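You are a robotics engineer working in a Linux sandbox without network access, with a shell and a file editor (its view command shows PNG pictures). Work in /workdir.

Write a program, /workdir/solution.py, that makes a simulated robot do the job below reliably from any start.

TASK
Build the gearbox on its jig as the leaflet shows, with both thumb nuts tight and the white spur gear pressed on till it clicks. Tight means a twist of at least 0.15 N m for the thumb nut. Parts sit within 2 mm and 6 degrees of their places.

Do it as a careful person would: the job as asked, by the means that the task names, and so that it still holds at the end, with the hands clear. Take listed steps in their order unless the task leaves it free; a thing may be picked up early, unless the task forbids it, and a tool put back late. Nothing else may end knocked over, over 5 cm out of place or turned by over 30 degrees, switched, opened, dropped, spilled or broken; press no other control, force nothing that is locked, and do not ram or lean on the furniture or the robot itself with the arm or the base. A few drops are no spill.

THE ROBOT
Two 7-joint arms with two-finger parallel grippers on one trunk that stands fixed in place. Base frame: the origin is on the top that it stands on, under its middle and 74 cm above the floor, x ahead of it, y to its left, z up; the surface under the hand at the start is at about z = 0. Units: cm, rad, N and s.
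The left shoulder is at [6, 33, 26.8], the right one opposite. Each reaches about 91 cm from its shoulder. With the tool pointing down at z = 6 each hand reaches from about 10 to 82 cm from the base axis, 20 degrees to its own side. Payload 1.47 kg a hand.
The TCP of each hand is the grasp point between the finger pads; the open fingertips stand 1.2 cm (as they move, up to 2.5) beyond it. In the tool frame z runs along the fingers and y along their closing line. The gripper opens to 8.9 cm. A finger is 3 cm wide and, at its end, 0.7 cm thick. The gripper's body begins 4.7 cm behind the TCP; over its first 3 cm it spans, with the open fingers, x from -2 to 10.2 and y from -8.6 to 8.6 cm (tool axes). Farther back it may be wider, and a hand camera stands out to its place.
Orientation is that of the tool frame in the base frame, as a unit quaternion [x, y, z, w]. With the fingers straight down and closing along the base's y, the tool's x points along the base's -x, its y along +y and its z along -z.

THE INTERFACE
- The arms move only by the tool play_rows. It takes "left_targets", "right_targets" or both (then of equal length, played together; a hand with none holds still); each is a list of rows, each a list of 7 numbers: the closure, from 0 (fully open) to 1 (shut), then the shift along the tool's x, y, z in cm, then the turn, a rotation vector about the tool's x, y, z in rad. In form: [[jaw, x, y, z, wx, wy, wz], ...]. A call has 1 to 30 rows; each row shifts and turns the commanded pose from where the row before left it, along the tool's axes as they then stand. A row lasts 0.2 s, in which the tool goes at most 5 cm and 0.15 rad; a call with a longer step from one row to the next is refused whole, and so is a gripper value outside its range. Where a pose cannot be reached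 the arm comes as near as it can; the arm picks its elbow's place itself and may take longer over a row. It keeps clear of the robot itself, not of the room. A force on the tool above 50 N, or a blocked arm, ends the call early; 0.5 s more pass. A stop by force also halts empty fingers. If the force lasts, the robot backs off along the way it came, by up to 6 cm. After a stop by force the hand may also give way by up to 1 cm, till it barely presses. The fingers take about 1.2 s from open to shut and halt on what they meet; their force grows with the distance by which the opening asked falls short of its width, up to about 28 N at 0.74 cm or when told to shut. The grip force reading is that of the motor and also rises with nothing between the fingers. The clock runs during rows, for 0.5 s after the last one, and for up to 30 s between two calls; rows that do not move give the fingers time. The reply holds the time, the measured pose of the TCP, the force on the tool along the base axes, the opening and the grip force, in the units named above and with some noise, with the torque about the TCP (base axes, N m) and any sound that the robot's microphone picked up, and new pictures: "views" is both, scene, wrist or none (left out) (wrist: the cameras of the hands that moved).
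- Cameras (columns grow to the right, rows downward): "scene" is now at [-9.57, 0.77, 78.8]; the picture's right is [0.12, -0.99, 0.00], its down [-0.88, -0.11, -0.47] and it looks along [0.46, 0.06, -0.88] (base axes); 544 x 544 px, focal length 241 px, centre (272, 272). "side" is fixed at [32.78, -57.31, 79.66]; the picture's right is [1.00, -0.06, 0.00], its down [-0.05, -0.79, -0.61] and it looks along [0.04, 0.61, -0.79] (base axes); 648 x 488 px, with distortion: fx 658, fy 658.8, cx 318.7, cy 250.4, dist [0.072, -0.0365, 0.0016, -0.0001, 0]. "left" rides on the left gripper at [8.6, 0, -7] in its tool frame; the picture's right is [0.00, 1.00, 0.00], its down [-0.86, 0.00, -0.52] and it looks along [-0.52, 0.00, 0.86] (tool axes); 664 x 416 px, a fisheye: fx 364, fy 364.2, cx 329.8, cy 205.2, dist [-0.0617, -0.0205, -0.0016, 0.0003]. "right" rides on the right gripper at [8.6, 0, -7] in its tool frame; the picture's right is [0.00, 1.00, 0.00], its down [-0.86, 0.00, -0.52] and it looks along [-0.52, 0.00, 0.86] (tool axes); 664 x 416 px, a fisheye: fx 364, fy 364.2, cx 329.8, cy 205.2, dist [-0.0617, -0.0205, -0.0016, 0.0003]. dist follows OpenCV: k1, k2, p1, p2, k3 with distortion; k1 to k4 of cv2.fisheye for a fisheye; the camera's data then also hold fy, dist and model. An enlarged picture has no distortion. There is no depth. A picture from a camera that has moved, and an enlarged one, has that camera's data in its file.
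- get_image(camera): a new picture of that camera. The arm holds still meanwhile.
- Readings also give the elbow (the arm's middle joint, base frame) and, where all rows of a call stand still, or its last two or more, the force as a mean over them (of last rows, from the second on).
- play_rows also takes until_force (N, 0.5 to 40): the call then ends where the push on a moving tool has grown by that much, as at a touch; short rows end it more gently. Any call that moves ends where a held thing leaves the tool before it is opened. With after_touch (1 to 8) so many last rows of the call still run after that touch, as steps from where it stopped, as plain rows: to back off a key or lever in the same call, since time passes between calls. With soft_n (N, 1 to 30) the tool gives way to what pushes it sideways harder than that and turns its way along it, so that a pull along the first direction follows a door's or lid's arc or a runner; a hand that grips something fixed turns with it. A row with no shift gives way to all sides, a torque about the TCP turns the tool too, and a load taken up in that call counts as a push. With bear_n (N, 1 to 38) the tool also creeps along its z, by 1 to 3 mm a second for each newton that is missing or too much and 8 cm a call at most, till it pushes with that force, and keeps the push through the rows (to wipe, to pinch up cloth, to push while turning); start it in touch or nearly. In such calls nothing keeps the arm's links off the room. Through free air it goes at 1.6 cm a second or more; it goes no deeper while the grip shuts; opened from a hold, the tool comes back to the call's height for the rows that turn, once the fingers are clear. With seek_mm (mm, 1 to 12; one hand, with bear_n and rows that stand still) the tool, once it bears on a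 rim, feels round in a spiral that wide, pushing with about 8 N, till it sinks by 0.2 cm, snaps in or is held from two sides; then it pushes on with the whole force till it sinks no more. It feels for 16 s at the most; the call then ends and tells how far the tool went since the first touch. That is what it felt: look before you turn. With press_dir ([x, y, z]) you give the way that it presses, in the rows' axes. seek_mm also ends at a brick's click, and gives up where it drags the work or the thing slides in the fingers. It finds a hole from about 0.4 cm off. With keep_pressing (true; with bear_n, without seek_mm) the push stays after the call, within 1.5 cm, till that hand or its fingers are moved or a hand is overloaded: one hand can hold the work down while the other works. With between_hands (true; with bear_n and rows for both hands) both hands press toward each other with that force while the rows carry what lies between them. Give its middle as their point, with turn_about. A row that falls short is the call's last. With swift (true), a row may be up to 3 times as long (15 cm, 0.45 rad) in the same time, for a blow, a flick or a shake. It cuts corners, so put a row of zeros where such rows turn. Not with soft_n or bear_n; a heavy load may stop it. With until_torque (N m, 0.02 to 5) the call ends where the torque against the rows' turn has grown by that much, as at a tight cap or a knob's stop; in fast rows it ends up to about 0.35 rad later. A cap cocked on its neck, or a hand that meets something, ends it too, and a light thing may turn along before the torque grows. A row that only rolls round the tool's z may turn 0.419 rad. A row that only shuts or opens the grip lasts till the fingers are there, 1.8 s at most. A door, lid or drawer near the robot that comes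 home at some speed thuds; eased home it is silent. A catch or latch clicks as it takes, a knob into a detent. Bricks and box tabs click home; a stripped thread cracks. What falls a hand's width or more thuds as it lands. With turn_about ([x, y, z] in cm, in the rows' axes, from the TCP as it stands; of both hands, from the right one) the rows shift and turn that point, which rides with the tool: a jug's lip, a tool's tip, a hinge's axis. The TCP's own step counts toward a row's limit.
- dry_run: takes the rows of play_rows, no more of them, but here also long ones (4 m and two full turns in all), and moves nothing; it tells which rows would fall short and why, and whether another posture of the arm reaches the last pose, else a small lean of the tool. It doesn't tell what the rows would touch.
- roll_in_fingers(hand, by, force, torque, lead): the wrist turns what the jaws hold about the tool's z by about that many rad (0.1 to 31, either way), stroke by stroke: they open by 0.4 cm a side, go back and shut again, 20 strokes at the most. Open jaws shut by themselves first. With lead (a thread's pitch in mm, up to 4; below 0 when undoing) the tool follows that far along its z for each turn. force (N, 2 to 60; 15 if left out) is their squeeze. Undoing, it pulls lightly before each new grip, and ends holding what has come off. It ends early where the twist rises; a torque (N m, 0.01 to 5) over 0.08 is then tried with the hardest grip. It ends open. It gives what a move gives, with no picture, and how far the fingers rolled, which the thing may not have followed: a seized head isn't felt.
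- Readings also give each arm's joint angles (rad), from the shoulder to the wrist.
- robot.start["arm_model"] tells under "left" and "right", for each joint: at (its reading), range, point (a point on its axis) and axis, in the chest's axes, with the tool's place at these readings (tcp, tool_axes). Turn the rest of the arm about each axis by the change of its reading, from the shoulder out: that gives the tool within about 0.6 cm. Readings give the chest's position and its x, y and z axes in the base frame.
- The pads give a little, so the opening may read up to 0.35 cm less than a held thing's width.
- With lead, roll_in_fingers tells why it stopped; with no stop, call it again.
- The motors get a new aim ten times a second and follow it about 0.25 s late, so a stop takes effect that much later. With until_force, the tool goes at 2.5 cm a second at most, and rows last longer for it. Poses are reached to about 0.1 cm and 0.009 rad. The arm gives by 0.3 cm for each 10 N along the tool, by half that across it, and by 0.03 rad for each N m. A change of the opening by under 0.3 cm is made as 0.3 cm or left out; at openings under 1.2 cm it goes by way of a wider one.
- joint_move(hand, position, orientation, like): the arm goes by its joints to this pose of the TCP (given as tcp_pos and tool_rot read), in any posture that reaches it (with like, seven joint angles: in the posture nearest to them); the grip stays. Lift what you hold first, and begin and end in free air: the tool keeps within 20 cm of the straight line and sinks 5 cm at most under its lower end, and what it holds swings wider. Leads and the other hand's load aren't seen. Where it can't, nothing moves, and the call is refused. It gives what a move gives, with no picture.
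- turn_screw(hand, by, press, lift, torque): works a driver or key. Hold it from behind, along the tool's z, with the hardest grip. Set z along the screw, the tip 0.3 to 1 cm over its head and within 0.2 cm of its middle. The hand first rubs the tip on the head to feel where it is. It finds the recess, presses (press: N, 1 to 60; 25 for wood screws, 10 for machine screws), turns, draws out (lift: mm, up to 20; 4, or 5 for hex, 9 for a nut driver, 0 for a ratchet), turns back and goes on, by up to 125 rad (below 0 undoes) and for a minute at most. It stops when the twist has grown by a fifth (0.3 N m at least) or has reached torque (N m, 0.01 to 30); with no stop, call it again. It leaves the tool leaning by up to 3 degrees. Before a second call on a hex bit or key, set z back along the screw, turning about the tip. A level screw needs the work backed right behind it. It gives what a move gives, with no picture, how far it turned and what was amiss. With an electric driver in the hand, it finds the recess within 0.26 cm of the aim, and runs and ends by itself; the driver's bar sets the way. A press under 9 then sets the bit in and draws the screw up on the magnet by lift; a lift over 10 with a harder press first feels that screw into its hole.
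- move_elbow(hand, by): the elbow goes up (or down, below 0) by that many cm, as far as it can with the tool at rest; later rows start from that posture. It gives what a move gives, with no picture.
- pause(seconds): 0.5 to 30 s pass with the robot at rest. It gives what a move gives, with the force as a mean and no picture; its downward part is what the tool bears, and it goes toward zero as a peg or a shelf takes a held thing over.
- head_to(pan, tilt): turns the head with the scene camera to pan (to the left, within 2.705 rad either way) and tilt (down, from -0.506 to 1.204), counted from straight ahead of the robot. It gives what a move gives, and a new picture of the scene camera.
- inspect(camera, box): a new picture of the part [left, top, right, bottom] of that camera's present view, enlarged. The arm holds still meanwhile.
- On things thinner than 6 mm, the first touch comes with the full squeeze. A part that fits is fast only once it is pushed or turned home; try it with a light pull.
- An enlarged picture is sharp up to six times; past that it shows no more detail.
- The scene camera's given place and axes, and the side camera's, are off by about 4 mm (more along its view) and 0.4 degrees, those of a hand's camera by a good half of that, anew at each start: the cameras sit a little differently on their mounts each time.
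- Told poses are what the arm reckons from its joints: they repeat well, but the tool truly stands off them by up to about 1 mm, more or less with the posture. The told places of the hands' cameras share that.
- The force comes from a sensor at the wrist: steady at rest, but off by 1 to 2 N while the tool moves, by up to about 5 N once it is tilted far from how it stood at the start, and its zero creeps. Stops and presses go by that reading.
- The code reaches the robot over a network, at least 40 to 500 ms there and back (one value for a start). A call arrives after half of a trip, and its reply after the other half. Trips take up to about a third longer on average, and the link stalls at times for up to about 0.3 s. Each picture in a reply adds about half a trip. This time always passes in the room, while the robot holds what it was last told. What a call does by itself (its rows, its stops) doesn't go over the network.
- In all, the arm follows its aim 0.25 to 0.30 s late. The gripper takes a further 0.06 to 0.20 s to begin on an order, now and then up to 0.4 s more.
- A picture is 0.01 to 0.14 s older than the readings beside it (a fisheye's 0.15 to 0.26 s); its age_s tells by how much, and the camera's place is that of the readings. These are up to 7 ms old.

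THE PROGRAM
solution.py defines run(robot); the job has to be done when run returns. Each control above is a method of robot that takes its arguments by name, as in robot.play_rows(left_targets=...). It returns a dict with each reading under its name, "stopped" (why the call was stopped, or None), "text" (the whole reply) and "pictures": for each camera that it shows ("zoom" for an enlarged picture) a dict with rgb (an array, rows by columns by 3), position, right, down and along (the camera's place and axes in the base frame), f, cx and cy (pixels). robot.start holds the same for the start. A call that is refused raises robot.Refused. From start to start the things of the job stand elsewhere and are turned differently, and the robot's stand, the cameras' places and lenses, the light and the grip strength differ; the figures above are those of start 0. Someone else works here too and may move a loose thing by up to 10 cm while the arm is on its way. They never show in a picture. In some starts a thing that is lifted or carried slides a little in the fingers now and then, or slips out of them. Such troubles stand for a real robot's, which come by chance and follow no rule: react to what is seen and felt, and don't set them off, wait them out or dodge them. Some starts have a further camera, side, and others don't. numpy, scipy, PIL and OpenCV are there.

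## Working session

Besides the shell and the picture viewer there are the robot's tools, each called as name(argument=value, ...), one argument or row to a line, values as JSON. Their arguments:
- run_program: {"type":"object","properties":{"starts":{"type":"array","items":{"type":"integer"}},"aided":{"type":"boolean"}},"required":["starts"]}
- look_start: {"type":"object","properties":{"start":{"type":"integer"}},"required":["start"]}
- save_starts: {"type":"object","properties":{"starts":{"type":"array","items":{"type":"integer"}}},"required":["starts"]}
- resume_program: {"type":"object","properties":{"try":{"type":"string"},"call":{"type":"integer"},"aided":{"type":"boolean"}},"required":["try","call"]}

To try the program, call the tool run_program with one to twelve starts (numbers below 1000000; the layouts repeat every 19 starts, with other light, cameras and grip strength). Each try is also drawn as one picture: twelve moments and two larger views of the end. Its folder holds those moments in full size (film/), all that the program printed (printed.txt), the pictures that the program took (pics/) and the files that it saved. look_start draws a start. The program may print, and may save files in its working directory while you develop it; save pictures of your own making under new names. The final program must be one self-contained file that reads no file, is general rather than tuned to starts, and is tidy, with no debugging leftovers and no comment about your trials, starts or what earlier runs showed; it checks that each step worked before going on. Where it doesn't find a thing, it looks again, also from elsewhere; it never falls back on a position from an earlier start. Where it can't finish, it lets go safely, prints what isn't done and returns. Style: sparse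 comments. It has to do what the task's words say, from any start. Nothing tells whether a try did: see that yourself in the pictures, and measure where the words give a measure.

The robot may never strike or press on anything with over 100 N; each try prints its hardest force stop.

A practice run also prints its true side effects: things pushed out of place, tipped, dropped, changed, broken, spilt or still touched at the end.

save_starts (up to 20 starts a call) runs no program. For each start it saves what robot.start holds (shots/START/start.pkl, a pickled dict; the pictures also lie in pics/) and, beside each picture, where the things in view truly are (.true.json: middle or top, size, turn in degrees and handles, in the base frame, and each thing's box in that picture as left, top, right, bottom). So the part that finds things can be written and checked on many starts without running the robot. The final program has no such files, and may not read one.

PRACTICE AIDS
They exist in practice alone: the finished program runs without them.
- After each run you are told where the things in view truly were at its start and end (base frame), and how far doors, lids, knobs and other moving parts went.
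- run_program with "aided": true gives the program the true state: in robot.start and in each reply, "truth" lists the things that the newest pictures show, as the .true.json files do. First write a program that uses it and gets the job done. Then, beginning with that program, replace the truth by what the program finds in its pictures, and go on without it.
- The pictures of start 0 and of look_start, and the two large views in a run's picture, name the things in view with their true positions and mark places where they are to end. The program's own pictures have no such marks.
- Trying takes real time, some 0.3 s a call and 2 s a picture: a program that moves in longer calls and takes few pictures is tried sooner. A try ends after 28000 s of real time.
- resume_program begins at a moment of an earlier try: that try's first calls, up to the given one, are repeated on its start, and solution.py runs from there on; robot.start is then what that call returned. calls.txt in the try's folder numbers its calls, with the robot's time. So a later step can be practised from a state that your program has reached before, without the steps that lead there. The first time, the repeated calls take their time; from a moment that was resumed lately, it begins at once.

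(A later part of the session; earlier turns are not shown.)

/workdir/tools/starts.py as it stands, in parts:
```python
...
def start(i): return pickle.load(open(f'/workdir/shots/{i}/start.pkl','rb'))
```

```bash
cd /workdir; python3 -c "
import cv2,numpy as np
for k,rng in enumerate([range(0,6),range(6,12),range(12,19)]):
    ims=[]
    for i in rng:
        im=cv2.imread(f'shots/{i}/pics/000_scene.png'); im=im[90:400,60:540]; im=cv2.resize(im,None,fx=1.4,fy=1.4,interpolation=cv2.INTER_CUBIC)
        cv2.putText(im,str(i),(5,25),0,1,(0,0,255),2); ims.append(im)
    while len(ims)%2: ims.append(ims[0]*0)
    cv2.imwrite(f'view/scenes{k}.png',np.vstack([np.hstack(ims[j:j+2]) for j in range(0,len(ims),2)]))
"
```

```text
(no output)
```

View /workdir/view/scenes0.png

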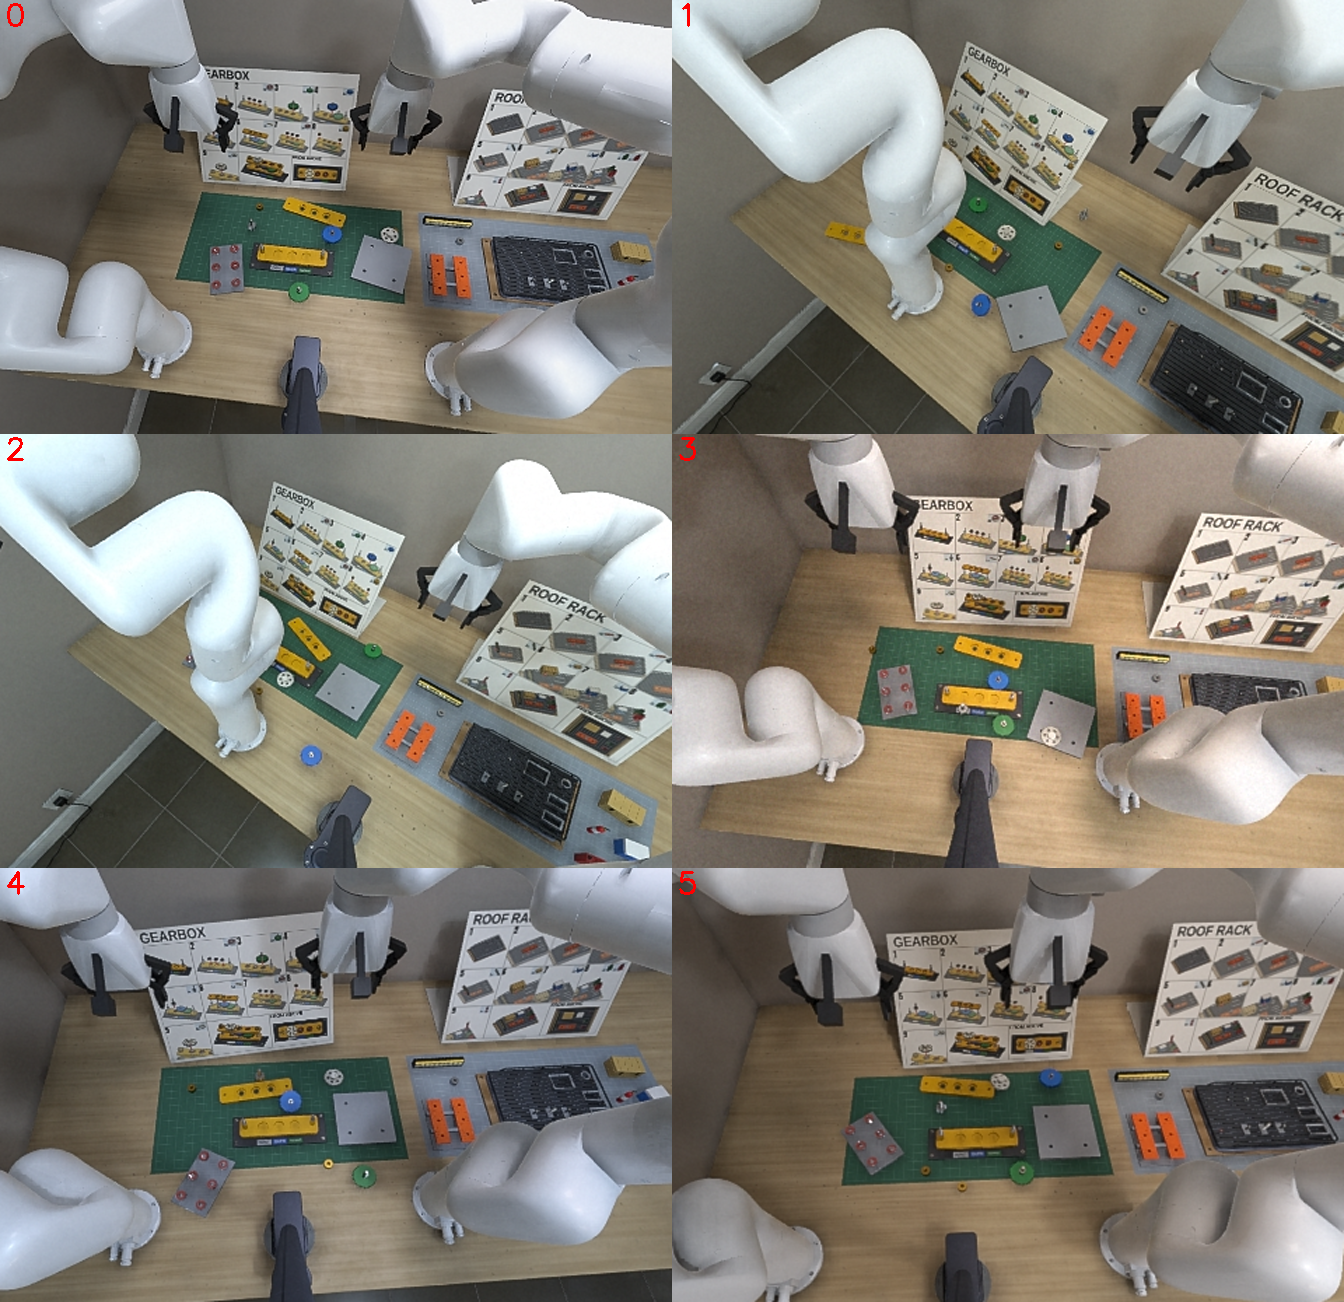

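View /workdir/view/scenes1.png

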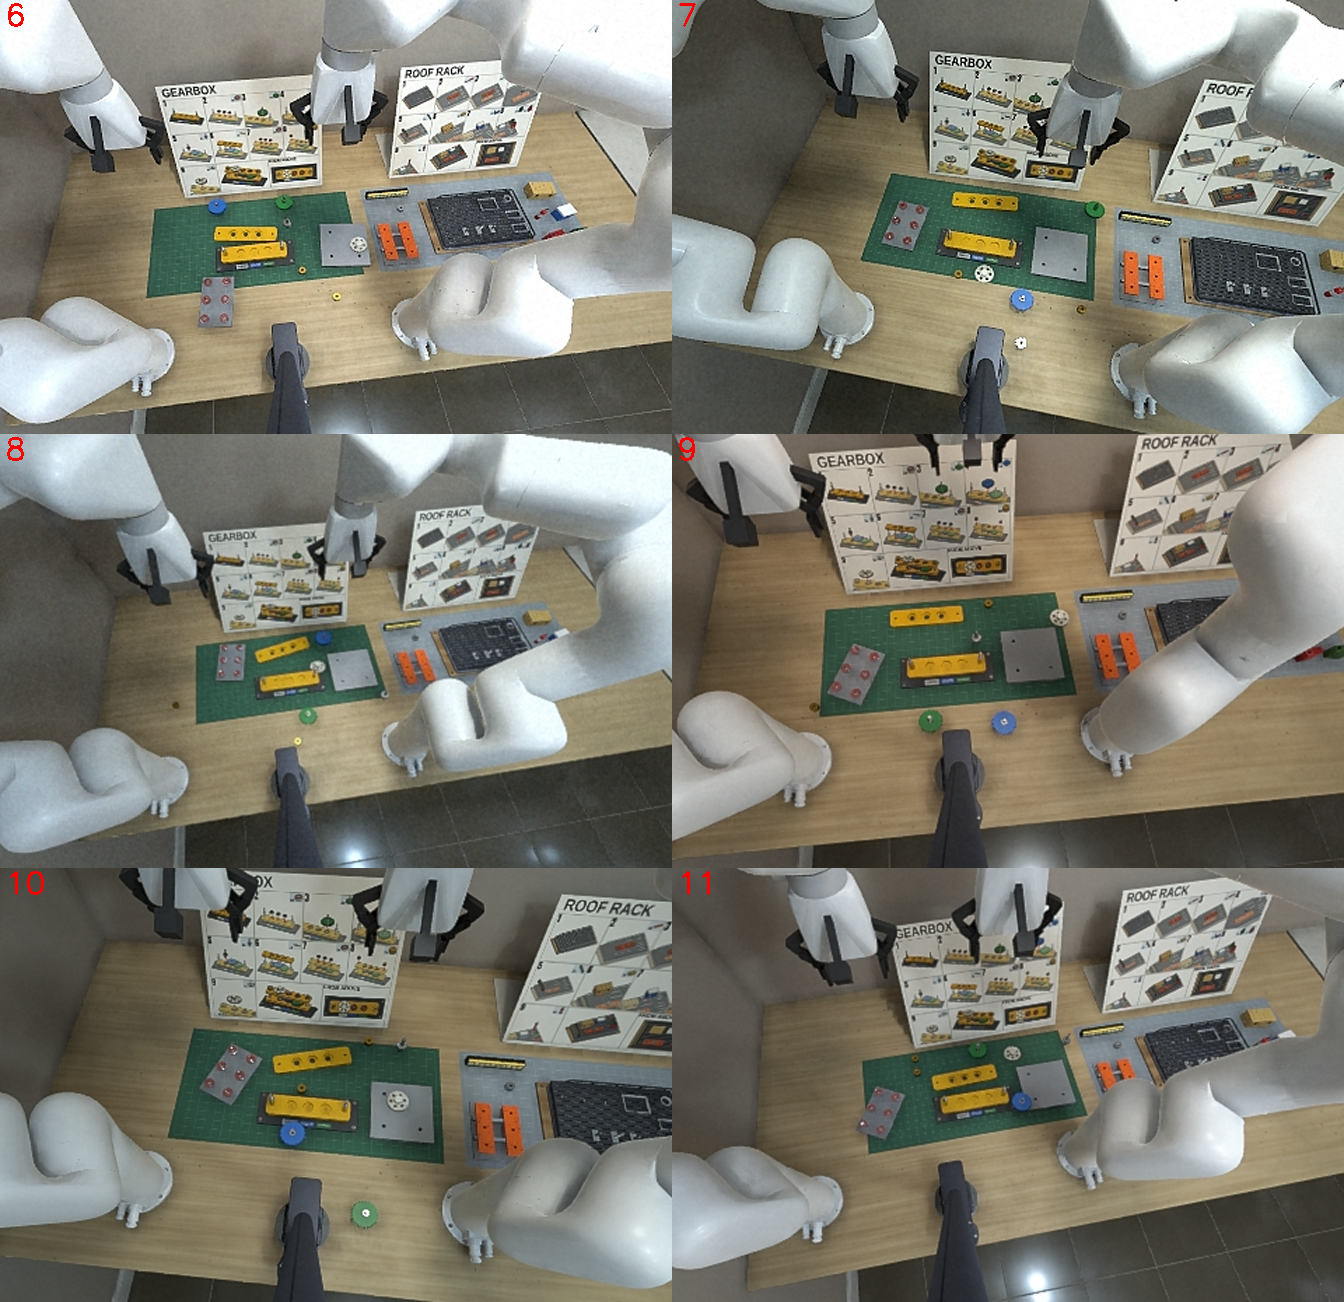

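View /workdir/view/scenes2.png

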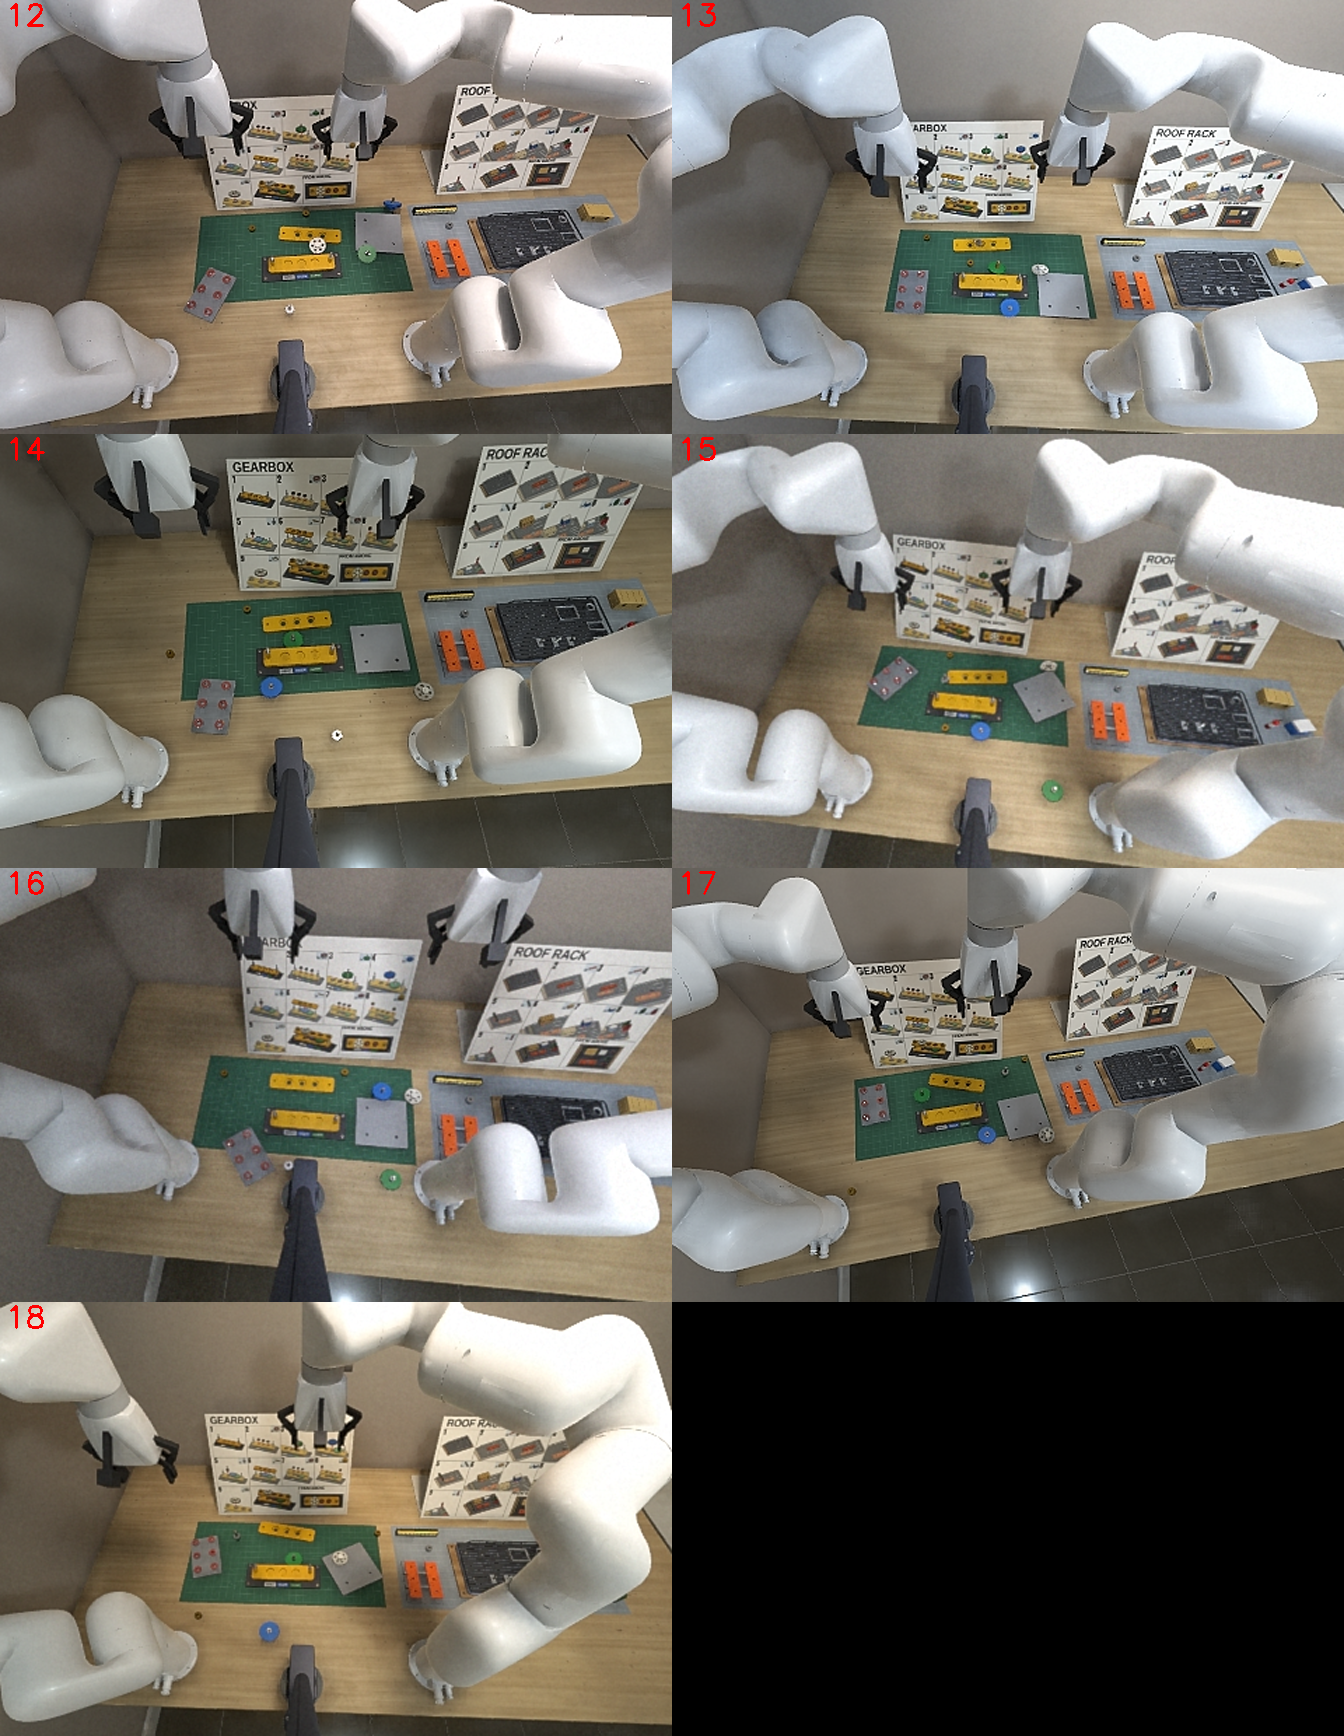

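```bash
cd /workdir; cat > solution.py <<'E'
import numpy as np, time
from PIL import Image
def save(r, name, key='zoom'):
    p=r['pictures'][key]
    Image.fromarray(p['rgb']).save(name+'.png')
    print(name, p['rgb'].shape, {k:v for k,v in p.items() if k!='rgb'})
def run(robot):
    print([a for a in dir(robot) if not a.startswith('_')])
    print(robot.start.keys())
    print(robot.start.get('truth'))
    r=robot.play_rows(left_targets=[[0,0,4,0,0,0,0]]*4, views='none')
    print(r['text'])
    r=robot.inspect(camera='scene',box=[200,130,320,230]); save(r,'leaf')
    print(r['text'])
    r=robot.inspect(camera='scene',box=[200,145,262,190]); save(r,'leaf1')
    r=robot.inspect(camera='scene',box=[258,145,320,190]); save(r,'leaf2')
    r=robot.inspect(camera='scene',box=[200,185,262,230]); save(r,'leaf3')
    r=robot.inspect(camera='scene',box=[258,185,320,230]); save(r,'leaf4')
    r=robot.inspect(camera='scene',box=[200,220,360,320]); save(r,'work')
    r=robot.inspect(camera='scene',box=[230,245,320,310]); save(r,'jig')
    r=robot.inspect(camera='side',box=[230,160,410,320]); save(r,'jigside')
    print(r.get('truth'))
E
```

```text
(no output)
```

run_program(
  starts=[0],
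  aided=true,
)

```text
start 0: the program ran to its end; ended at 6 s after 9 calls; force stops 0; side effects: none; picture: runs/002_start0/film.png
truly, at the start (base frame, cm): gearbox bearing middle [19.7, 23.8, 1.7], turned -77.0 degrees; gearbox bearing middle [24.4, 24.9, 1.7], turned -77.0 degrees; gearbox bearing middle [29.0, 26.0, 1.7], turned -77.0 degrees; gearbox bearing middle [20.8, 19.1, 1.7], turned -77.0 degrees; gearbox bearing middle [25.5, 20.2, 1.7], turned -77.0 degrees; gearbox bearing middle [30.2, 21.3, 1.7], turned -77.0 degrees; output gear middle [20.3, 3.3, 2.1], turned -2.0 degrees; idler gear middle [37.2, -3.7, 2.1], turned 74.0 degrees; input gear middle [37.4, 17.9, 2.6], turned -68.0 degrees; top plate middle [44.8, 1.7, 0.5], turned -106.0 degrees; thumb nut middle [44.9, 17.2, 0.6], turned -42.0 degrees; thumb nut middle [41.0, -20.5, 0.6], turned -2.0 degrees; spur gear middle [39.1, -19.0, 2.0], turned 19.0 degrees; gear block middle [30.8, -17.2, 0.6], turned -104.0 degrees; bearing board middle [24.9, 22.5, 0.8], turned -77.0 degrees; gearbox leaflet middle [62.4, 14.7, 13.3], turned -88.0 degrees
truly, at the end (base frame, cm): gearbox bearing middle [19.7, 23.8, 1.7], turned -77.0 degrees; gearbox bearing middle [24.4, 24.9, 1.7], turned -77.0 degrees; gearbox bearing middle [29.0, 26.0, 1.7], turned -77.0 degrees; gearbox bearing middle [20.8, 19.1, 1.7], turned -77.0 degrees; gearbox bearing middle [25.5, 20.2, 1.7], turned -77.0 degrees; gearbox bearing middle [30.2, 21.3, 1.7], turned -77.0 degrees; output gear middle [20.3, 3.3, 2.1], turned -2.0 degrees; idler gear middle [37.2, -3.7, 2.1], turned 74.0 degrees; input gear middle [37.4, 17.9, 2.6], turned -68.0 degrees; top plate middle [44.8, 1.7, 0.5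], turned -106.0 degrees; thumb nut middle [44.9, 17.2, 0.6], turned -42.0 degrees; thumb nut middle [41.0, -20.5, 0.6], turned -2.0 degrees; spur gear middle [39.1, -19.0, 2.0], turned 19.0 degrees; gear block middle [30.8, -17.2, 0.6], turned -104.0 degrees; bearing board middle [24.9, 22.5, 0.8], turned -77.0 degrees; light bar middle [45.5, -35.0, 1.1], turned 0.0 degrees
]), 'down': array([-0.8775, -0.1057, -0.4678]), 'along': array([ 0.4644,  0.0559, -0.8839]), 'f': 1455.1, 'cx': 253.9, 'cy': 238.8, 'age_s': 0.123}
jigside (488, 648, 3) {'position': array([ 32.78, -57.31,  79.66]), 'right': array([ 0.9983, -0.059 ,  0.    ]), 'down': array([-0.0468, -0.7914, -0.6096]), 'along': array([ 0.036 ,  0.6085, -0.7927]), 'f': 2010.2, 'cx': 319.9, 'cy': 275.5, 'age_s': 0.1}
[{'name': 'gearbox bearing', 'centre': [19.7, 23.8, 1.7], 'size': [2.2, 2.2, 0.7], 'yaw': -77.0, 'tilt': 0, 'foot_top_z': [1.3, 2.0]}, {'name': 'gearbox bearing', 'centre': [24.4, 24.9, 1.7], 'size': [2.2, 2.2, 0.7], 'yaw': -77.0, 'tilt': 0, 'foot_top_z': [1.3, 2.0]}, {'name': 'gearbox bearing', 'centre': [29.0, 26.0, 1.7], 'size': [2.2, 2.2, 0.7], 'yaw': -77.0, 'tilt': 0, 'foot_top_z': [1.3, 2.0]}, {'name': 'gearbox bearing', 'centre': [20.8, 19.1, 1.7], 'size': [2.2, 2.2, 0.7], 'yaw': -77.0, 'tilt': 0, 'foot_top_z': [1.3, 2.0]}, {'name': 'gearbox bearing', 'centre': [25.5, 20.2, 1.7], 'size': [2.2, 2.2, 0.7], 'yaw': -77.0, 'tilt': 0, 'foot_top_z': [1.3, 2.0]}, {'name': 'gearbox bearing', 'centre': [30.2, 21.3, 1.7], 'size': [2.2, 2.2, 0.7], 'yaw': -77.0, 'tilt': 0, 'foot_top_z': [1.3, 2.0]}, {'name': 'output gear', 'centre': [20.3, 3.3, 2.1], 'size': [5.3, 5.4, 4.2], 'yaw': -2.0, 'tilt': 0, 'foot_top_z': [0.0, 4.2]}, {'name': 'idler gear', 'centre': [37.2, -3.7, 2.1], 'size': [5.3, 5.4, 4.2], 'yaw': 74.0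, 'tilt': 0, 'foot_top_z': [0.0, 4.2]}, {'name': 'input gear', 'centre': [37.4, 17.9, 2.6], 'size': [2.4, 2.3, 5.2], 'yaw': -68.0, 'tilt': 0, 'foot_top_z': [0.0, 5.2]}, {'name': 'top plate', 'centre': [44.8, 1.7, 0.5], 'size': [17.6, 4.4, 0.9], 'yaw': -106.0, 'tilt': 0, 'foot_top_z': [0.0, 0.9]}, {'name': 'thumb nut', 'centre': [44.9, 17.2, 0.6], 'size': [2.0, 2.0, 1.2], 'yaw': -42.0, 'tilt': 0, 'foot_top_z': [0.0, 1.2]}, {'name': 'thumb nut', 'centre': [41.0, -20.5, 0.6], 'size': [2.0, 2.0, 1.2], 'yaw': -2.0, 'tilt': 0, 'foot_top_z': [0.0, 1.2]}, {'name': 'spur gear', 'centre': [39.1, -19.0, 2.0], 'size': [4.7, 4.7, 1.6], 'yaw': 19.0, 'tilt': 0, 'foot_top_z': [1.2, 2.8]}, {'name': 'gear block', 'centre': [30.8, -17.2, 0.6], 'size': [13.2, 13.2, 1.2], 'yaw': -104.0, 'tilt': 0, 'foot_top_z': [0.0, 1.2]}, {'name': 'bearing board', 'centre': [24.9, 22.5, 0.8], 'size': [8.4, 13.4, 1.6], 'yaw': -77.0, 'tilt': 0, 'foot_top_z': [0.0, 1.7]}, {'name': 'light bar', 'centre': [45.5, -35.0, 1.1], 'size': [1.6, 12.8, 2.1], 'yaw': 0.0, 'tilt': 0, 'foot_top_z': [0.0, 2.1]}]
```

```bash
cd /workdir; ls -R runs/002_start0; head -c 5000 runs/002_start0/printed.txt; cat runs/002_start0/calls.txt
```

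```text
runs/002_start0:
calls.txt
film
film.png
jig.png
jigside.png
leaf.png
leaf1.png
leaf2.png
leaf3.png
leaf4.png
pics
printed.txt
solution.py
work.png

runs/002_start0/film:
00_0s.png
01_0s.png
02_0s.png
03_5s.png
04_5s.png
05_5s.png
06_5s.png
07_5s.png
08_5s.png
09_6s.png
10_6s.png
11_6s.png

runs/002_start0/pics:
000_left.json
000_left.png
000_right.json
000_right.png
000_scene.json
000_scene.png
000_side.json
000_side.png
002_zoom.json
002_zoom.png
003_zoom.json
003_zoom.png
004_zoom.json
004_zoom.png
005_zoom.json
005_zoom.png
006_zoom.json
006_zoom.png
007_zoom.json
007_zoom.png
009_zoom.json
009_zoom.png
010_zoom.json
010_zoom.png
['Refused', 'start']
dict_keys(['stopped', 'text', 'time', 'left_tcp_pos', 'left_tool_rot', 'left_contact_force', 'left_ft_torque', 'left_grip_width', 'left_finger_force', 'left_joint angles', 'left_elbow', 'right_tcp_pos', 'right_tool_rot', 'right_contact_force', 'right_ft_torque', 'right_grip_width', 'right_finger_force', 'right_joint angles', 'right_elbow', 'chest position', 'chest axes', 'head pan, tilt', 'truth', 'pictures', 'arm_model'])
[{'name': 'gearbox bearing', 'centre': [19.7, 23.8, 1.7], 'size': [2.2, 2.2, 0.7], 'yaw': -77.0, 'tilt': 0, 'foot_top_z': [1.3, 2.0]}, {'name': 'gearbox bearing', 'centre': [24.4, 24.9, 1.7], 'size': [2.2, 2.2, 0.7], 'yaw': -77.0, 'tilt': 0, 'foot_top_z': [1.3, 2.0]}, {'name': 'gearbox bearing', 'centre': [29.0, 26.0, 1.7], 'size': [2.2, 2.2, 0.7], 'yaw': -77.0, 'tilt': 0, 'foot_top_z': [1.3, 2.0]}, {'name': 'gearbox bearing', 'centre': [20.8, 19.1, 1.7], 'size': [2.2, 2.2, 0.7], 'yaw': -77.0, 'tilt': 0, 'foot_top_z': [1.3, 2.0]}, {'name': 'gearbox bearing', 'centre': [25.5, 20.2, 1.7], 'size': [2.2, 2.2, 0.7], 'yaw': -77.0, 'tilt': 0, 'foot_top_z': [1.3, 2.0]}, {'name': 'gearbox bearing', 'centre':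 [30.2, 21.3, 1.7], 'size': [2.2, 2.2, 0.7], 'yaw': -77.0, 'tilt': 0, 'foot_top_z': [1.3, 2.0]}, {'name': 'output gear', 'centre': [20.3, 3.3, 2.1], 'size': [5.3, 5.4, 4.2], 'yaw': -2.0, 'tilt': 0, 'foot_top_z': [0.0, 4.2]}, {'name': 'idler gear', 'centre': [37.2, -3.7, 2.1], 'size': [5.3, 5.4, 4.2], 'yaw': 74.0, 'tilt': 0, 'foot_top_z': [0.0, 4.2]}, {'name': 'input gear', 'centre': [37.4, 17.9, 2.6], 'size': [2.4, 2.3, 5.2], 'yaw': -68.0, 'tilt': 0, 'foot_top_z': [0.0, 5.2]}, {'name': 'top plate', 'centre': [44.8, 1.7, 0.5], 'size': [17.6, 4.4, 0.9], 'yaw': -106.0, 'tilt': 0, 'foot_top_z': [0.0, 0.9]}, {'name': 'thumb nut', 'centre': [44.9, 17.2, 0.6], 'size': [2.0, 2.0, 1.2], 'yaw': -42.0, 'tilt': 0, 'foot_top_z': [0.0, 1.2]}, {'name': 'thumb nut', 'centre': [41.0, -20.5, 0.6], 'size': [2.0, 2.0, 1.2], 'yaw': -2.0, 'tilt': 0, 'foot_top_z': [0.0, 1.2]}, {'name': 'spur gear', 'centre': [39.1, -19.0, 2.0], 'size': [4.7, 4.7, 1.6], 'yaw': 19.0, 'tilt': 0, 'foot_top_z': [1.2, 2.8]}, {'name': 'gear block', 'centre': [30.8, -17.2, 0.6], 'size': [13.2, 13.2, 1.2], 'yaw': -104.0, 'tilt': 0, 'foot_top_z': [0.0, 1.2]}, {'name': 'bearing board', 'centre': [24.9, 22.5, 0.8], 'size': [8.4, 13.4, 1.6], 'yaw': -77.0, 'tilt': 0, 'foot_top_z': [0.0, 1.7]}, {'name': 'gearbox leaflet', 'centre': [62.4, 14.7, 13.3], 'size': [42.0, 19.3, 26.5], 'yaw': -88.0, 'tilt': 0, 'foot_top_z': [0.0, 26.5]}]
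time: 3.1
left_tcp_pos: [38.37, 34.96, 29.74]
left_tool_rot: [0.005, 1.0, 0.002, -0.001]
left_contact_force: [0.0, -0.1, 0.0]
left_ft_torque: [0.01, 0.0, 0.0]
left_grip_width: 8.88
left_finger_force: 0.1
left_joint angles: [1.199, -0.953, -0.824, 2.278, -0.642, 1.62, -2.546]
left_elbow: [1.59, 54.72, 46.69]
right_tcp_pos: [44.65, -12.07, 27.93]
right_tool_rot: [0.0, 1.0, 0.0, 0.0]
right_contact_force: [-0.2, -0.4, 0.1]
right_ft_torque: [0.06, -0.02, 0.0]
right_grip_width: 8.88
right_finger_force: 0.1
right_joint angles: [0.724, -0.131, -0.215, 2.033, -0.03, 1.237, -2.621]
right_elbow: [7.7, -33.0, 56.5]
left joints allow a turn about the tool's z of: [1.222, -6.283]
the left forearm leant on something, up to 110 N
chest position: [0.0, -0.02, 26.8]
chest axes: [[1.0, 0.0, 0.0], [0.0, 1.0, 0.0], [0.0, 0.0, 1.0]]
head pan, tilt: [0.12, 1.084]
hardest press of base, trunk or arm so far: 108 N
stops so far: 1
stopped in row 4 (left hand): the arm was blocked (forearm on something outside); the commanded pose is now the measured one
leaf (544, 544, 3) {'position': array([-9.57,  0.77, 78.8 ]), 'right': array([ 0.1196, -0.9928,  0.    ]), 'down': array([-0.8775, -0.1057, -0.4678]), 'along': array([ 0.4644,  0.0559, -0.8839]), 'f': 1091.3, 'cx': 326.4, 'cy': 689.1, 'age_s': 0.107}
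4.53 times; it has an f, cx and cy of its own
leaf1 (544, 544, 3) {'position': array([-9.57,  0.77, 78.8 ]), 'right': array([ 0.1196, -0.9928,  0.    ]), 'down': array([-0.8775, -0.1057, -0.4678]), 'along': array([ 0.4644,  0.0559, -0.8839]), 'f': 2112.2, 'cx': 631.7, 'cy': 1188.9, 'age_s': 0.092}
leaf2 (544, 544, 3) {'position': array([-9.57,  0.77, 78.8 ]), 'right': array([ 0.1196, -0.9928,  0.    ]), 'down': array([-0.8775, -0.1057, -0.4678]), 'along': array([ 0.4644,  0.0559, -0.8839]), 'f': 2112.2, 'cx': 122.8, 'cy': 1188.9, 'age_s': 0.114}
leaf3 (544, 544, 3) {'position': array([-9.57,  0.77, 78.8 ]), 'right': array([ 0.1196, -0.9928,  0.    ]), 'down': array([-0.8775, -0.1057, -0.4678]), 'along': array([ 0.4644,  0.0559, -0.8839]), 'f': 2112.2, 'cx': 631.7, 'cy': 837.9, 'age_s': 0.113}
leaf4 (544, 544, 3) {'position': array([-9.57,  0.77, 78.8 ]), 'right': array([ 0.1196, -0.9928,  0.    ]), 'down': array([-0.8775, -0.1057, -0.4678]), 'along': array([ 0.4644,  0.0559, -0.8839]), 'f': 2112.2, 'cx': 122.8, 'cy': 837.9, 'age_s': 0.092}
work (544, 544, 3) {'position': array([-9.57,  0.77, 78.8 ]), 'right': array([ 0.1196, -0.9921 3.1 s play_rows
2 3.3 s inspect
3 3.7 s inspect
4 4.1 s inspect
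5 4.5 s inspect
6 4.9 s inspect
7 5.3 s inspect
8 5.7 s inspect
9 6.1 s inspect
```

View /workdir/runs/002_start0/film.png

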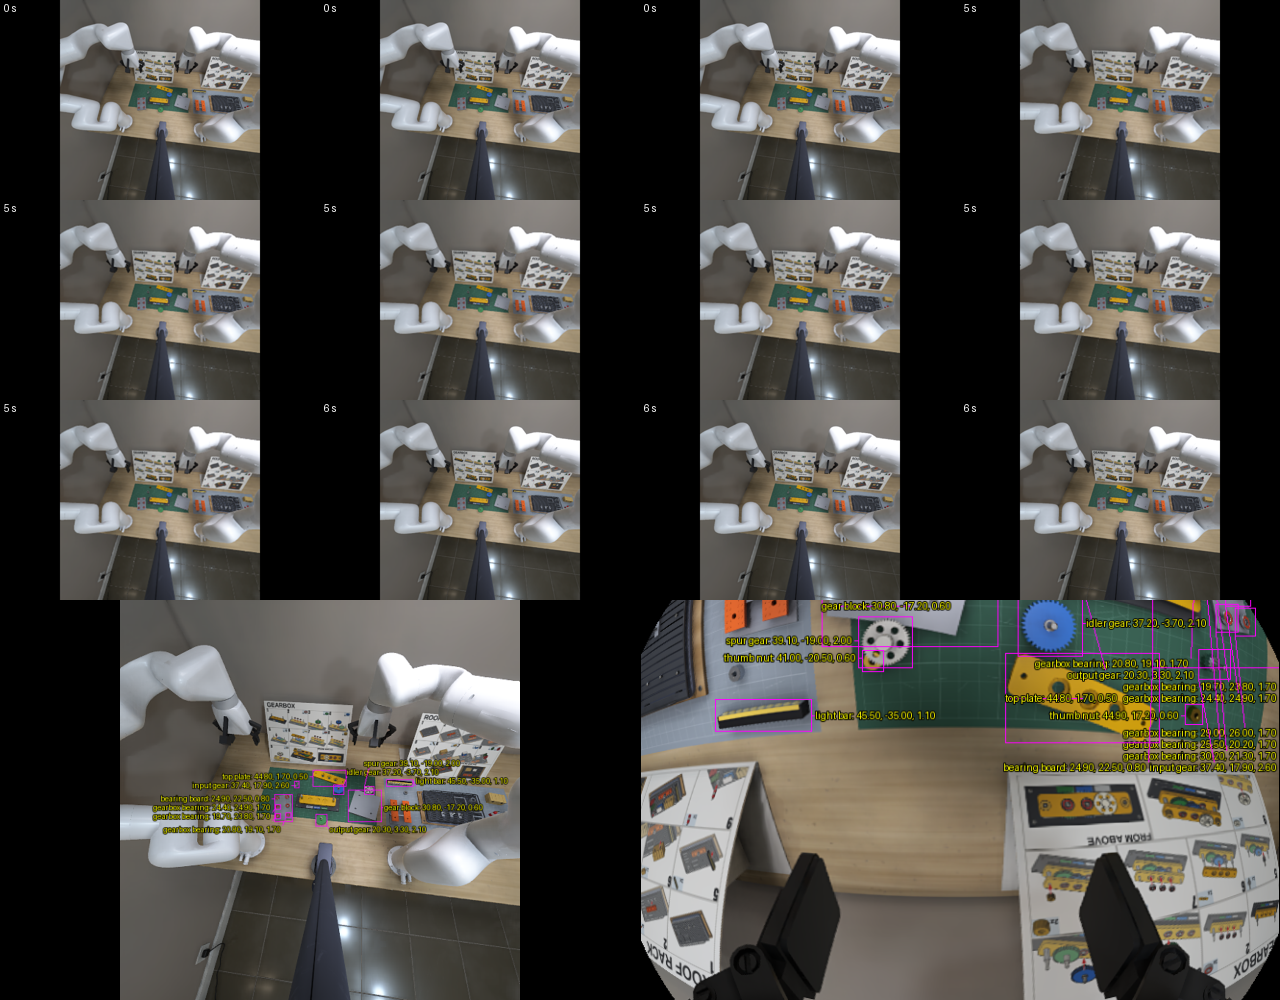

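View /workdir/runs/002_start0/leaf.png

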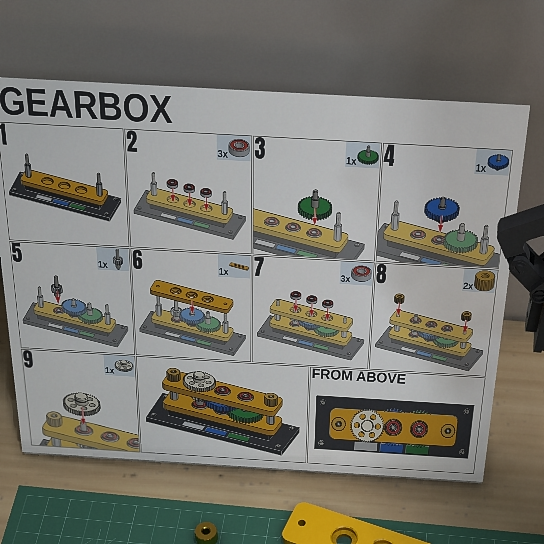

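```bash
cd /workdir/runs/002_start0; python3 -c "
import cv2,numpy as np
a=[cv2.imread(f'leaf{i}.png') for i in (1,2,3,4)]
cv2.imwrite('/workdir/view/leaf.png',np.vstack([np.hstack(a[:2]),np.hstack(a[2:])]))
a=[cv2.imread(f'{i}.png') for i in ('work','jig')]
cv2.imwrite('/workdir/view/work.png',np.hstack(a))
"
```

```text
(no output)
```

View /workdir/view/leaf.png

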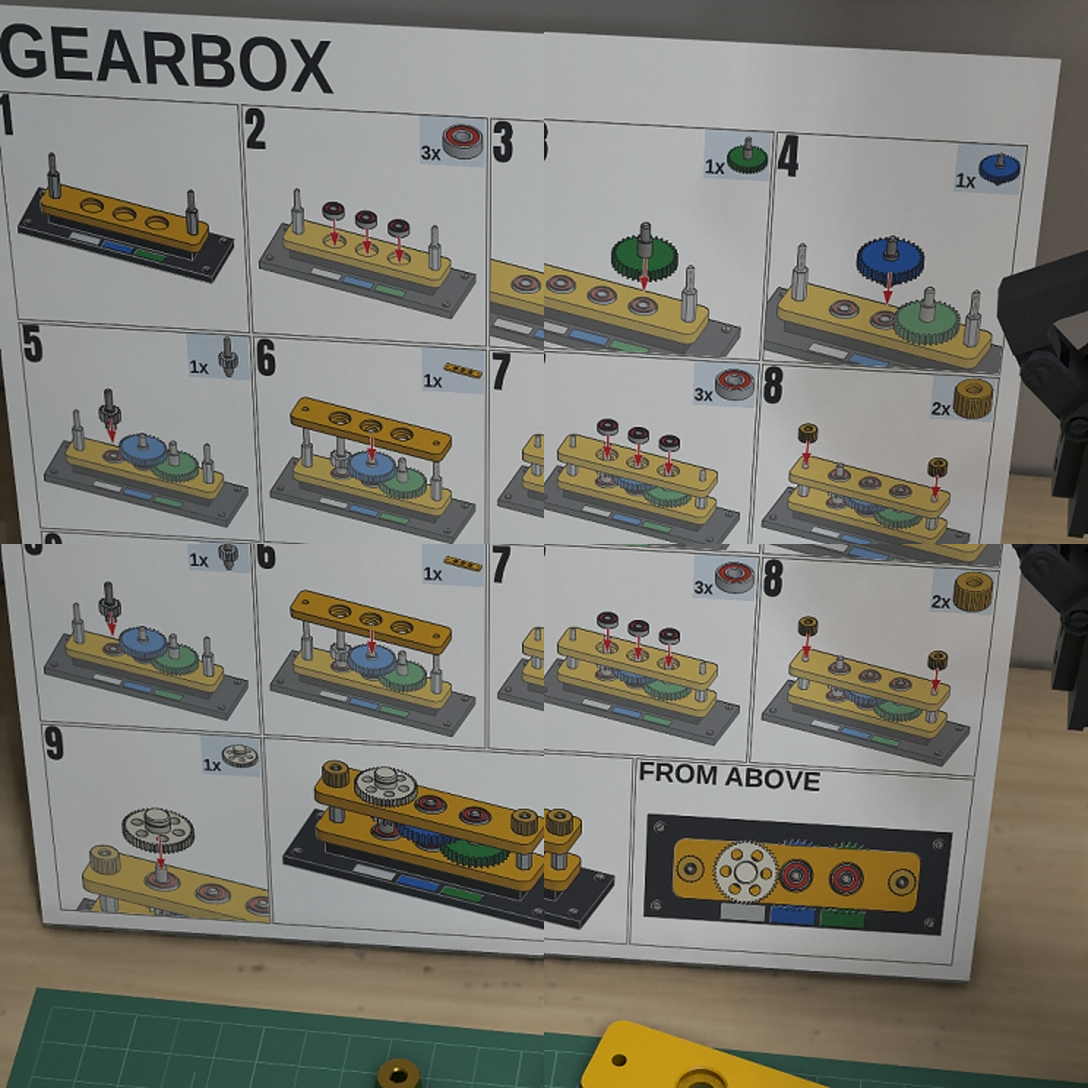

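View /workdir/view/work.png

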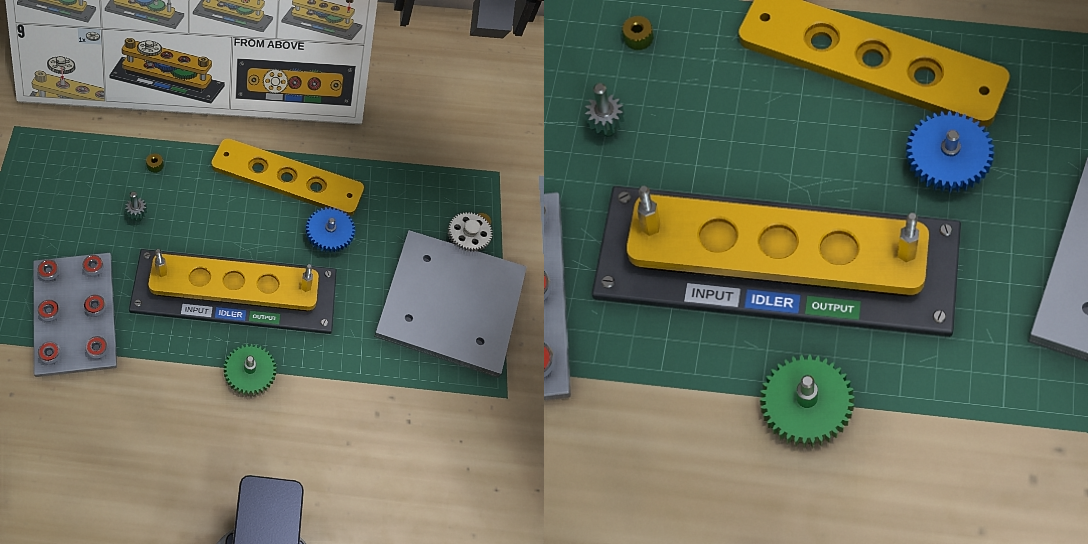

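View /workdir/runs/002_start0/jigside.png

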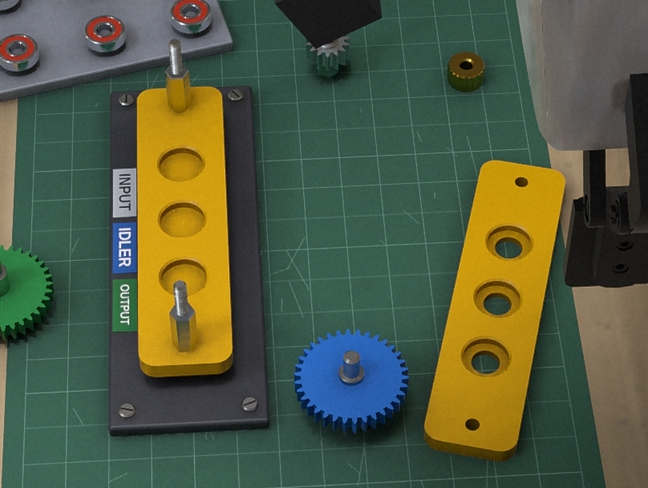

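```bash
cd /workdir; mkdir -p dev; cat > dev/lib0.py <<'E'
import numpy as np, time, pickle
from scipy.spatial.transform import Rotation as Rot
DOWN=np.diag([-1.,1,-1])
def Rz(a): return Rot.from_rotvec([0,0,a]).as_matrix()
def down(yaw): return Rz(yaw)@DOWN
class Arm:
    def __init__(s, robot, side):
        s.robot, s.side = robot, side
        s.jaw=0; s.read(robot.start); s.cp, s.cR = s.p.copy(), s.R.copy()
    def read(s, r):
        s.r=r; s.p=np.array(r[s.side+'_tcp_pos']); s.R=Rot.from_quat(r[s.side+'_tool_rot']).as_matrix()
        s.q=np.array(r[s.side+'_joint angles']); s.f=np.array(r[s.side+'_contact_force']); s.w=r[s.side+'_grip_width']
    def rows(s,p,R,step=4.0,turn=0.14,jaw=None):
        jaw=s.jaw if jaw is None else jaw
        w=Rot.from_matrix(s.cR.T@R).as_rotvec(); d=np.asarray(p)-s.cp
        n=max(1,int(np.ceil(max(np.linalg.norm(d)/step,np.linalg.norm(w)/turn))))
        out=[];Rc=s.cR.copy(); dR=Rot.from_rotvec(w/n).as_matrix()
        for i in range(n):
            out.append([jaw,*map(float,Rc.T@d/n),*map(float,w/n)]); Rc=Rc@dR
        return out
    def play(s,rows,**k):
        r=s.robot.play_rows(**{s.side+'_targets':rows},**k); s.read(r)
        for row in rows:
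            s.cp=s.cp+s.cR@np.array(row[1:4]); s.cR=s.cR@Rot.from_rotvec(row[4:]).as_matrix(); s.jaw=row[0]
        if r['stopped']:
            s.cp,s.cR=s.p.copy(),s.R.copy(); print('  STOP',r['stopped'])
        return r
    def go(s,p,R=None,step=4.0,jaw=None,**k):
        R=s.cR if R is None else R
        rows=s.rows(p,R,step,jaw=jaw)
        while rows:
            r=s.play(rows[:30],**k); rows=rows[30:]
            if r['stopped']: break
        return r
    def grip(s,jaw,**k): return s.play([[jaw,0,0,0,0,0,0]],**k)
    def log(s,tag=''):
        print(tag,'t',s.r['time'],'p',s.p,'err',np.round(s.p-s.cp,2),'rerr',np.round(Rot.from_matrix(s.R@s.cR.T).as_rotvec(),3),'f',s.f,'w',s.w,'q',s.q,'elbow',s.r[s.side+'_elbow'])
def keep(name,r):
    pickle.dump(r,open(name+'.pkl','wb'))
def extra(r):
    return [l for l in r['text'].split('\n') if not l.startswith(('time','left_','right_','chest','head pan'))]
E
cat > dev/e1.py <<'E'
def run(robot):
    t0=time.time()
    a=Arm(robot,'right')
    def shot(name,box=None):
        t=time.time()
        r=robot.get_image(camera='right') if box is None else robot.inspect(camera='right',box=box)
        keep(name,r); print(name,round(time.time()-t,2),r['time'])
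    a.go([33,4,20],down(0)); a.log(); shot('j0'); shot('j0z',[130,60,530,310])
    a.go([31,4,12],down(0)); a.log(); shot('j1'); shot('j1z',[130,100,530,350])
    a.go([31,4,12],down(np.pi/2)); a.log(); shot('j2'); shot('j2z',[130,100,530,350])
    a.go([31,4,12],down(np.pi)); a.log(); shot('j3'); shot('j3z',[130,100,530,350])
    print(extra(a.r))
    a.go([31,4,12],down(np.pi/2));a.go([31,4,12],down(0));
    for n,p in dict(out=[20.3,3.3],idl=[37.2,-3.7],inp=[37.4,17.9],brg=[25.5,20.2],spur=[39.1,-19.0],plate=[42,1.7],nut=[43,17.2]).items():
        a.go([p[0]+1,p[1],10],down(0)); a.log(n); shot(n); shot(n+'z',[210,130,450,280])
    a.go([42,9,10],down(0))
    a.go([12,-12,10],down(np.pi/2)); a.log()
    for jaw in (0,0.25,0.5,0.65,0.75,0.9,1.0):
        a.grip(jaw); a.grip(jaw)
        a.go([12,-12,4])
        r=a.go([12,-12,0],step=0.2,until_force=3); a.log('touch %.2f'%jaw); print(extra(r))
        r=robot.pause(seconds=0.5); a.read(r); a.log()
        a.go([12,-12,6])
        shot('fing%d'%(jaw*100))
    print(time.time()-t0)
E
cat dev/lib0.py dev/e1.py > solution.py
```

```text
(no output)
```

run_program(
  starts=[0],
  aided=true,
)

```text
start 0: the program crashed; ended at 2 s after 2 calls; force stops 0; side effects: none; picture: runs/003_start0/film.png
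truly, at the start (base frame, cm): gearbox bearing middle [19.7, 23.8, 1.7], turned -77.0 degrees; gearbox bearing middle [24.4, 24.9, 1.7], turned -77.0 degrees; gearbox bearing middle [29.0, 26.0, 1.7], turned -77.0 degrees; gearbox bearing middle [20.8, 19.1, 1.7], turned -77.0 degrees; gearbox bearing middle [25.5, 20.2, 1.7], turned -77.0 degrees; gearbox bearing middle [30.2, 21.3, 1.7], turned -77.0 degrees; output gear middle [20.3, 3.3, 2.1], turned -2.0 degrees; idler gear middle [37.2, -3.7, 2.1], turned 74.0 degrees; input gear middle [37.4, 17.9, 2.6], turned -68.0 degrees; top plate middle [44.8, 1.7, 0.5], turned -106.0 degrees; thumb nut middle [44.9, 17.2, 0.6], turned -42.0 degrees; thumb nut middle [41.0, -20.5, 0.6], turned -2.0 degrees; spur gear middle [39.1, -19.0, 2.0], turned 19.0 degrees; gear block middle [30.8, -17.2, 0.6], turned -104.0 degrees; bearing board middle [24.9, 22.5, 0.8], turned -77.0 degrees; gearbox leaflet middle [62.4, 14.7, 13.3], turned -88.0 degrees
truly, at the end (base frame, cm): gearbox bearing middle [19.7, 23.8, 1.7], turned -77.0 degrees; gearbox bearing middle [24.4, 24.9, 1.7], turned -77.0 degrees; gearbox bearing middle [29.0, 26.0, 1.7], turned -77.0 degrees; gearbox bearing middle [20.8, 19.1, 1.7], turned -77.0 degrees; gearbox bearing middle [25.5, 20.2, 1.7], turned -77.0 degrees; gearbox bearing middle [30.2, 21.3, 1.7], turned -77.0 degrees; output gear middle [20.3, 3.3, 2.1], turned -2.0 degrees; idler gear middle [37.2, -3.7, 2.1], turned 74.0 degrees; input gear middle [37.4, 17.9, 2.6], turned -68.0 degrees; top plate middle [44.8, 1.7, 0.5], turned -106.0 degrees; thumb nut middle [44.9, 17.2, 0.6], turned -42.0 degrees; thumb nut middle [41.0, -20.5, 0.6], turned -2.0 degrees; spur gear middle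 [39.1, -19.0, 2.0], turned 19.0 degrees; bearing board middle [24.9, 22.5, 0.8], turned -77.0 degrees; gear block middle [30.8, -17.2, 0.6], turned -104.0 degrees; gearbox leaflet middle [62.4, 14.7, 13.3], turned -88.0 degrees
 t 1.9 p [32.97  3.98 19.99] err [-0.03 -0.02 -0.01] rerr [-0.004  0.     0.   ] f [-0.2 -0.2  0.2] w 8.88 q [ 9.020e-01 -5.000e-03  3.800e-02  2.131e+00 -2.000e-03  1.019e+00
 -2.199e+00] elbow [9.02, -28.9, 56.11]
Traceback (most recent call last):
  File "solution.py", line 49, in run
    a.go([33,4,20],down(0)); a.log(); shot('j0'); shot('j0z',[130,60,530,310])
                                      ~~~~^^^^^^
  File "solution.py", line 48, in shot
    keep(name,r); print(name,round(time.time()-t,2),r['time'])
                                                    ~^^^^^^^^
KeyError: 'time'
```

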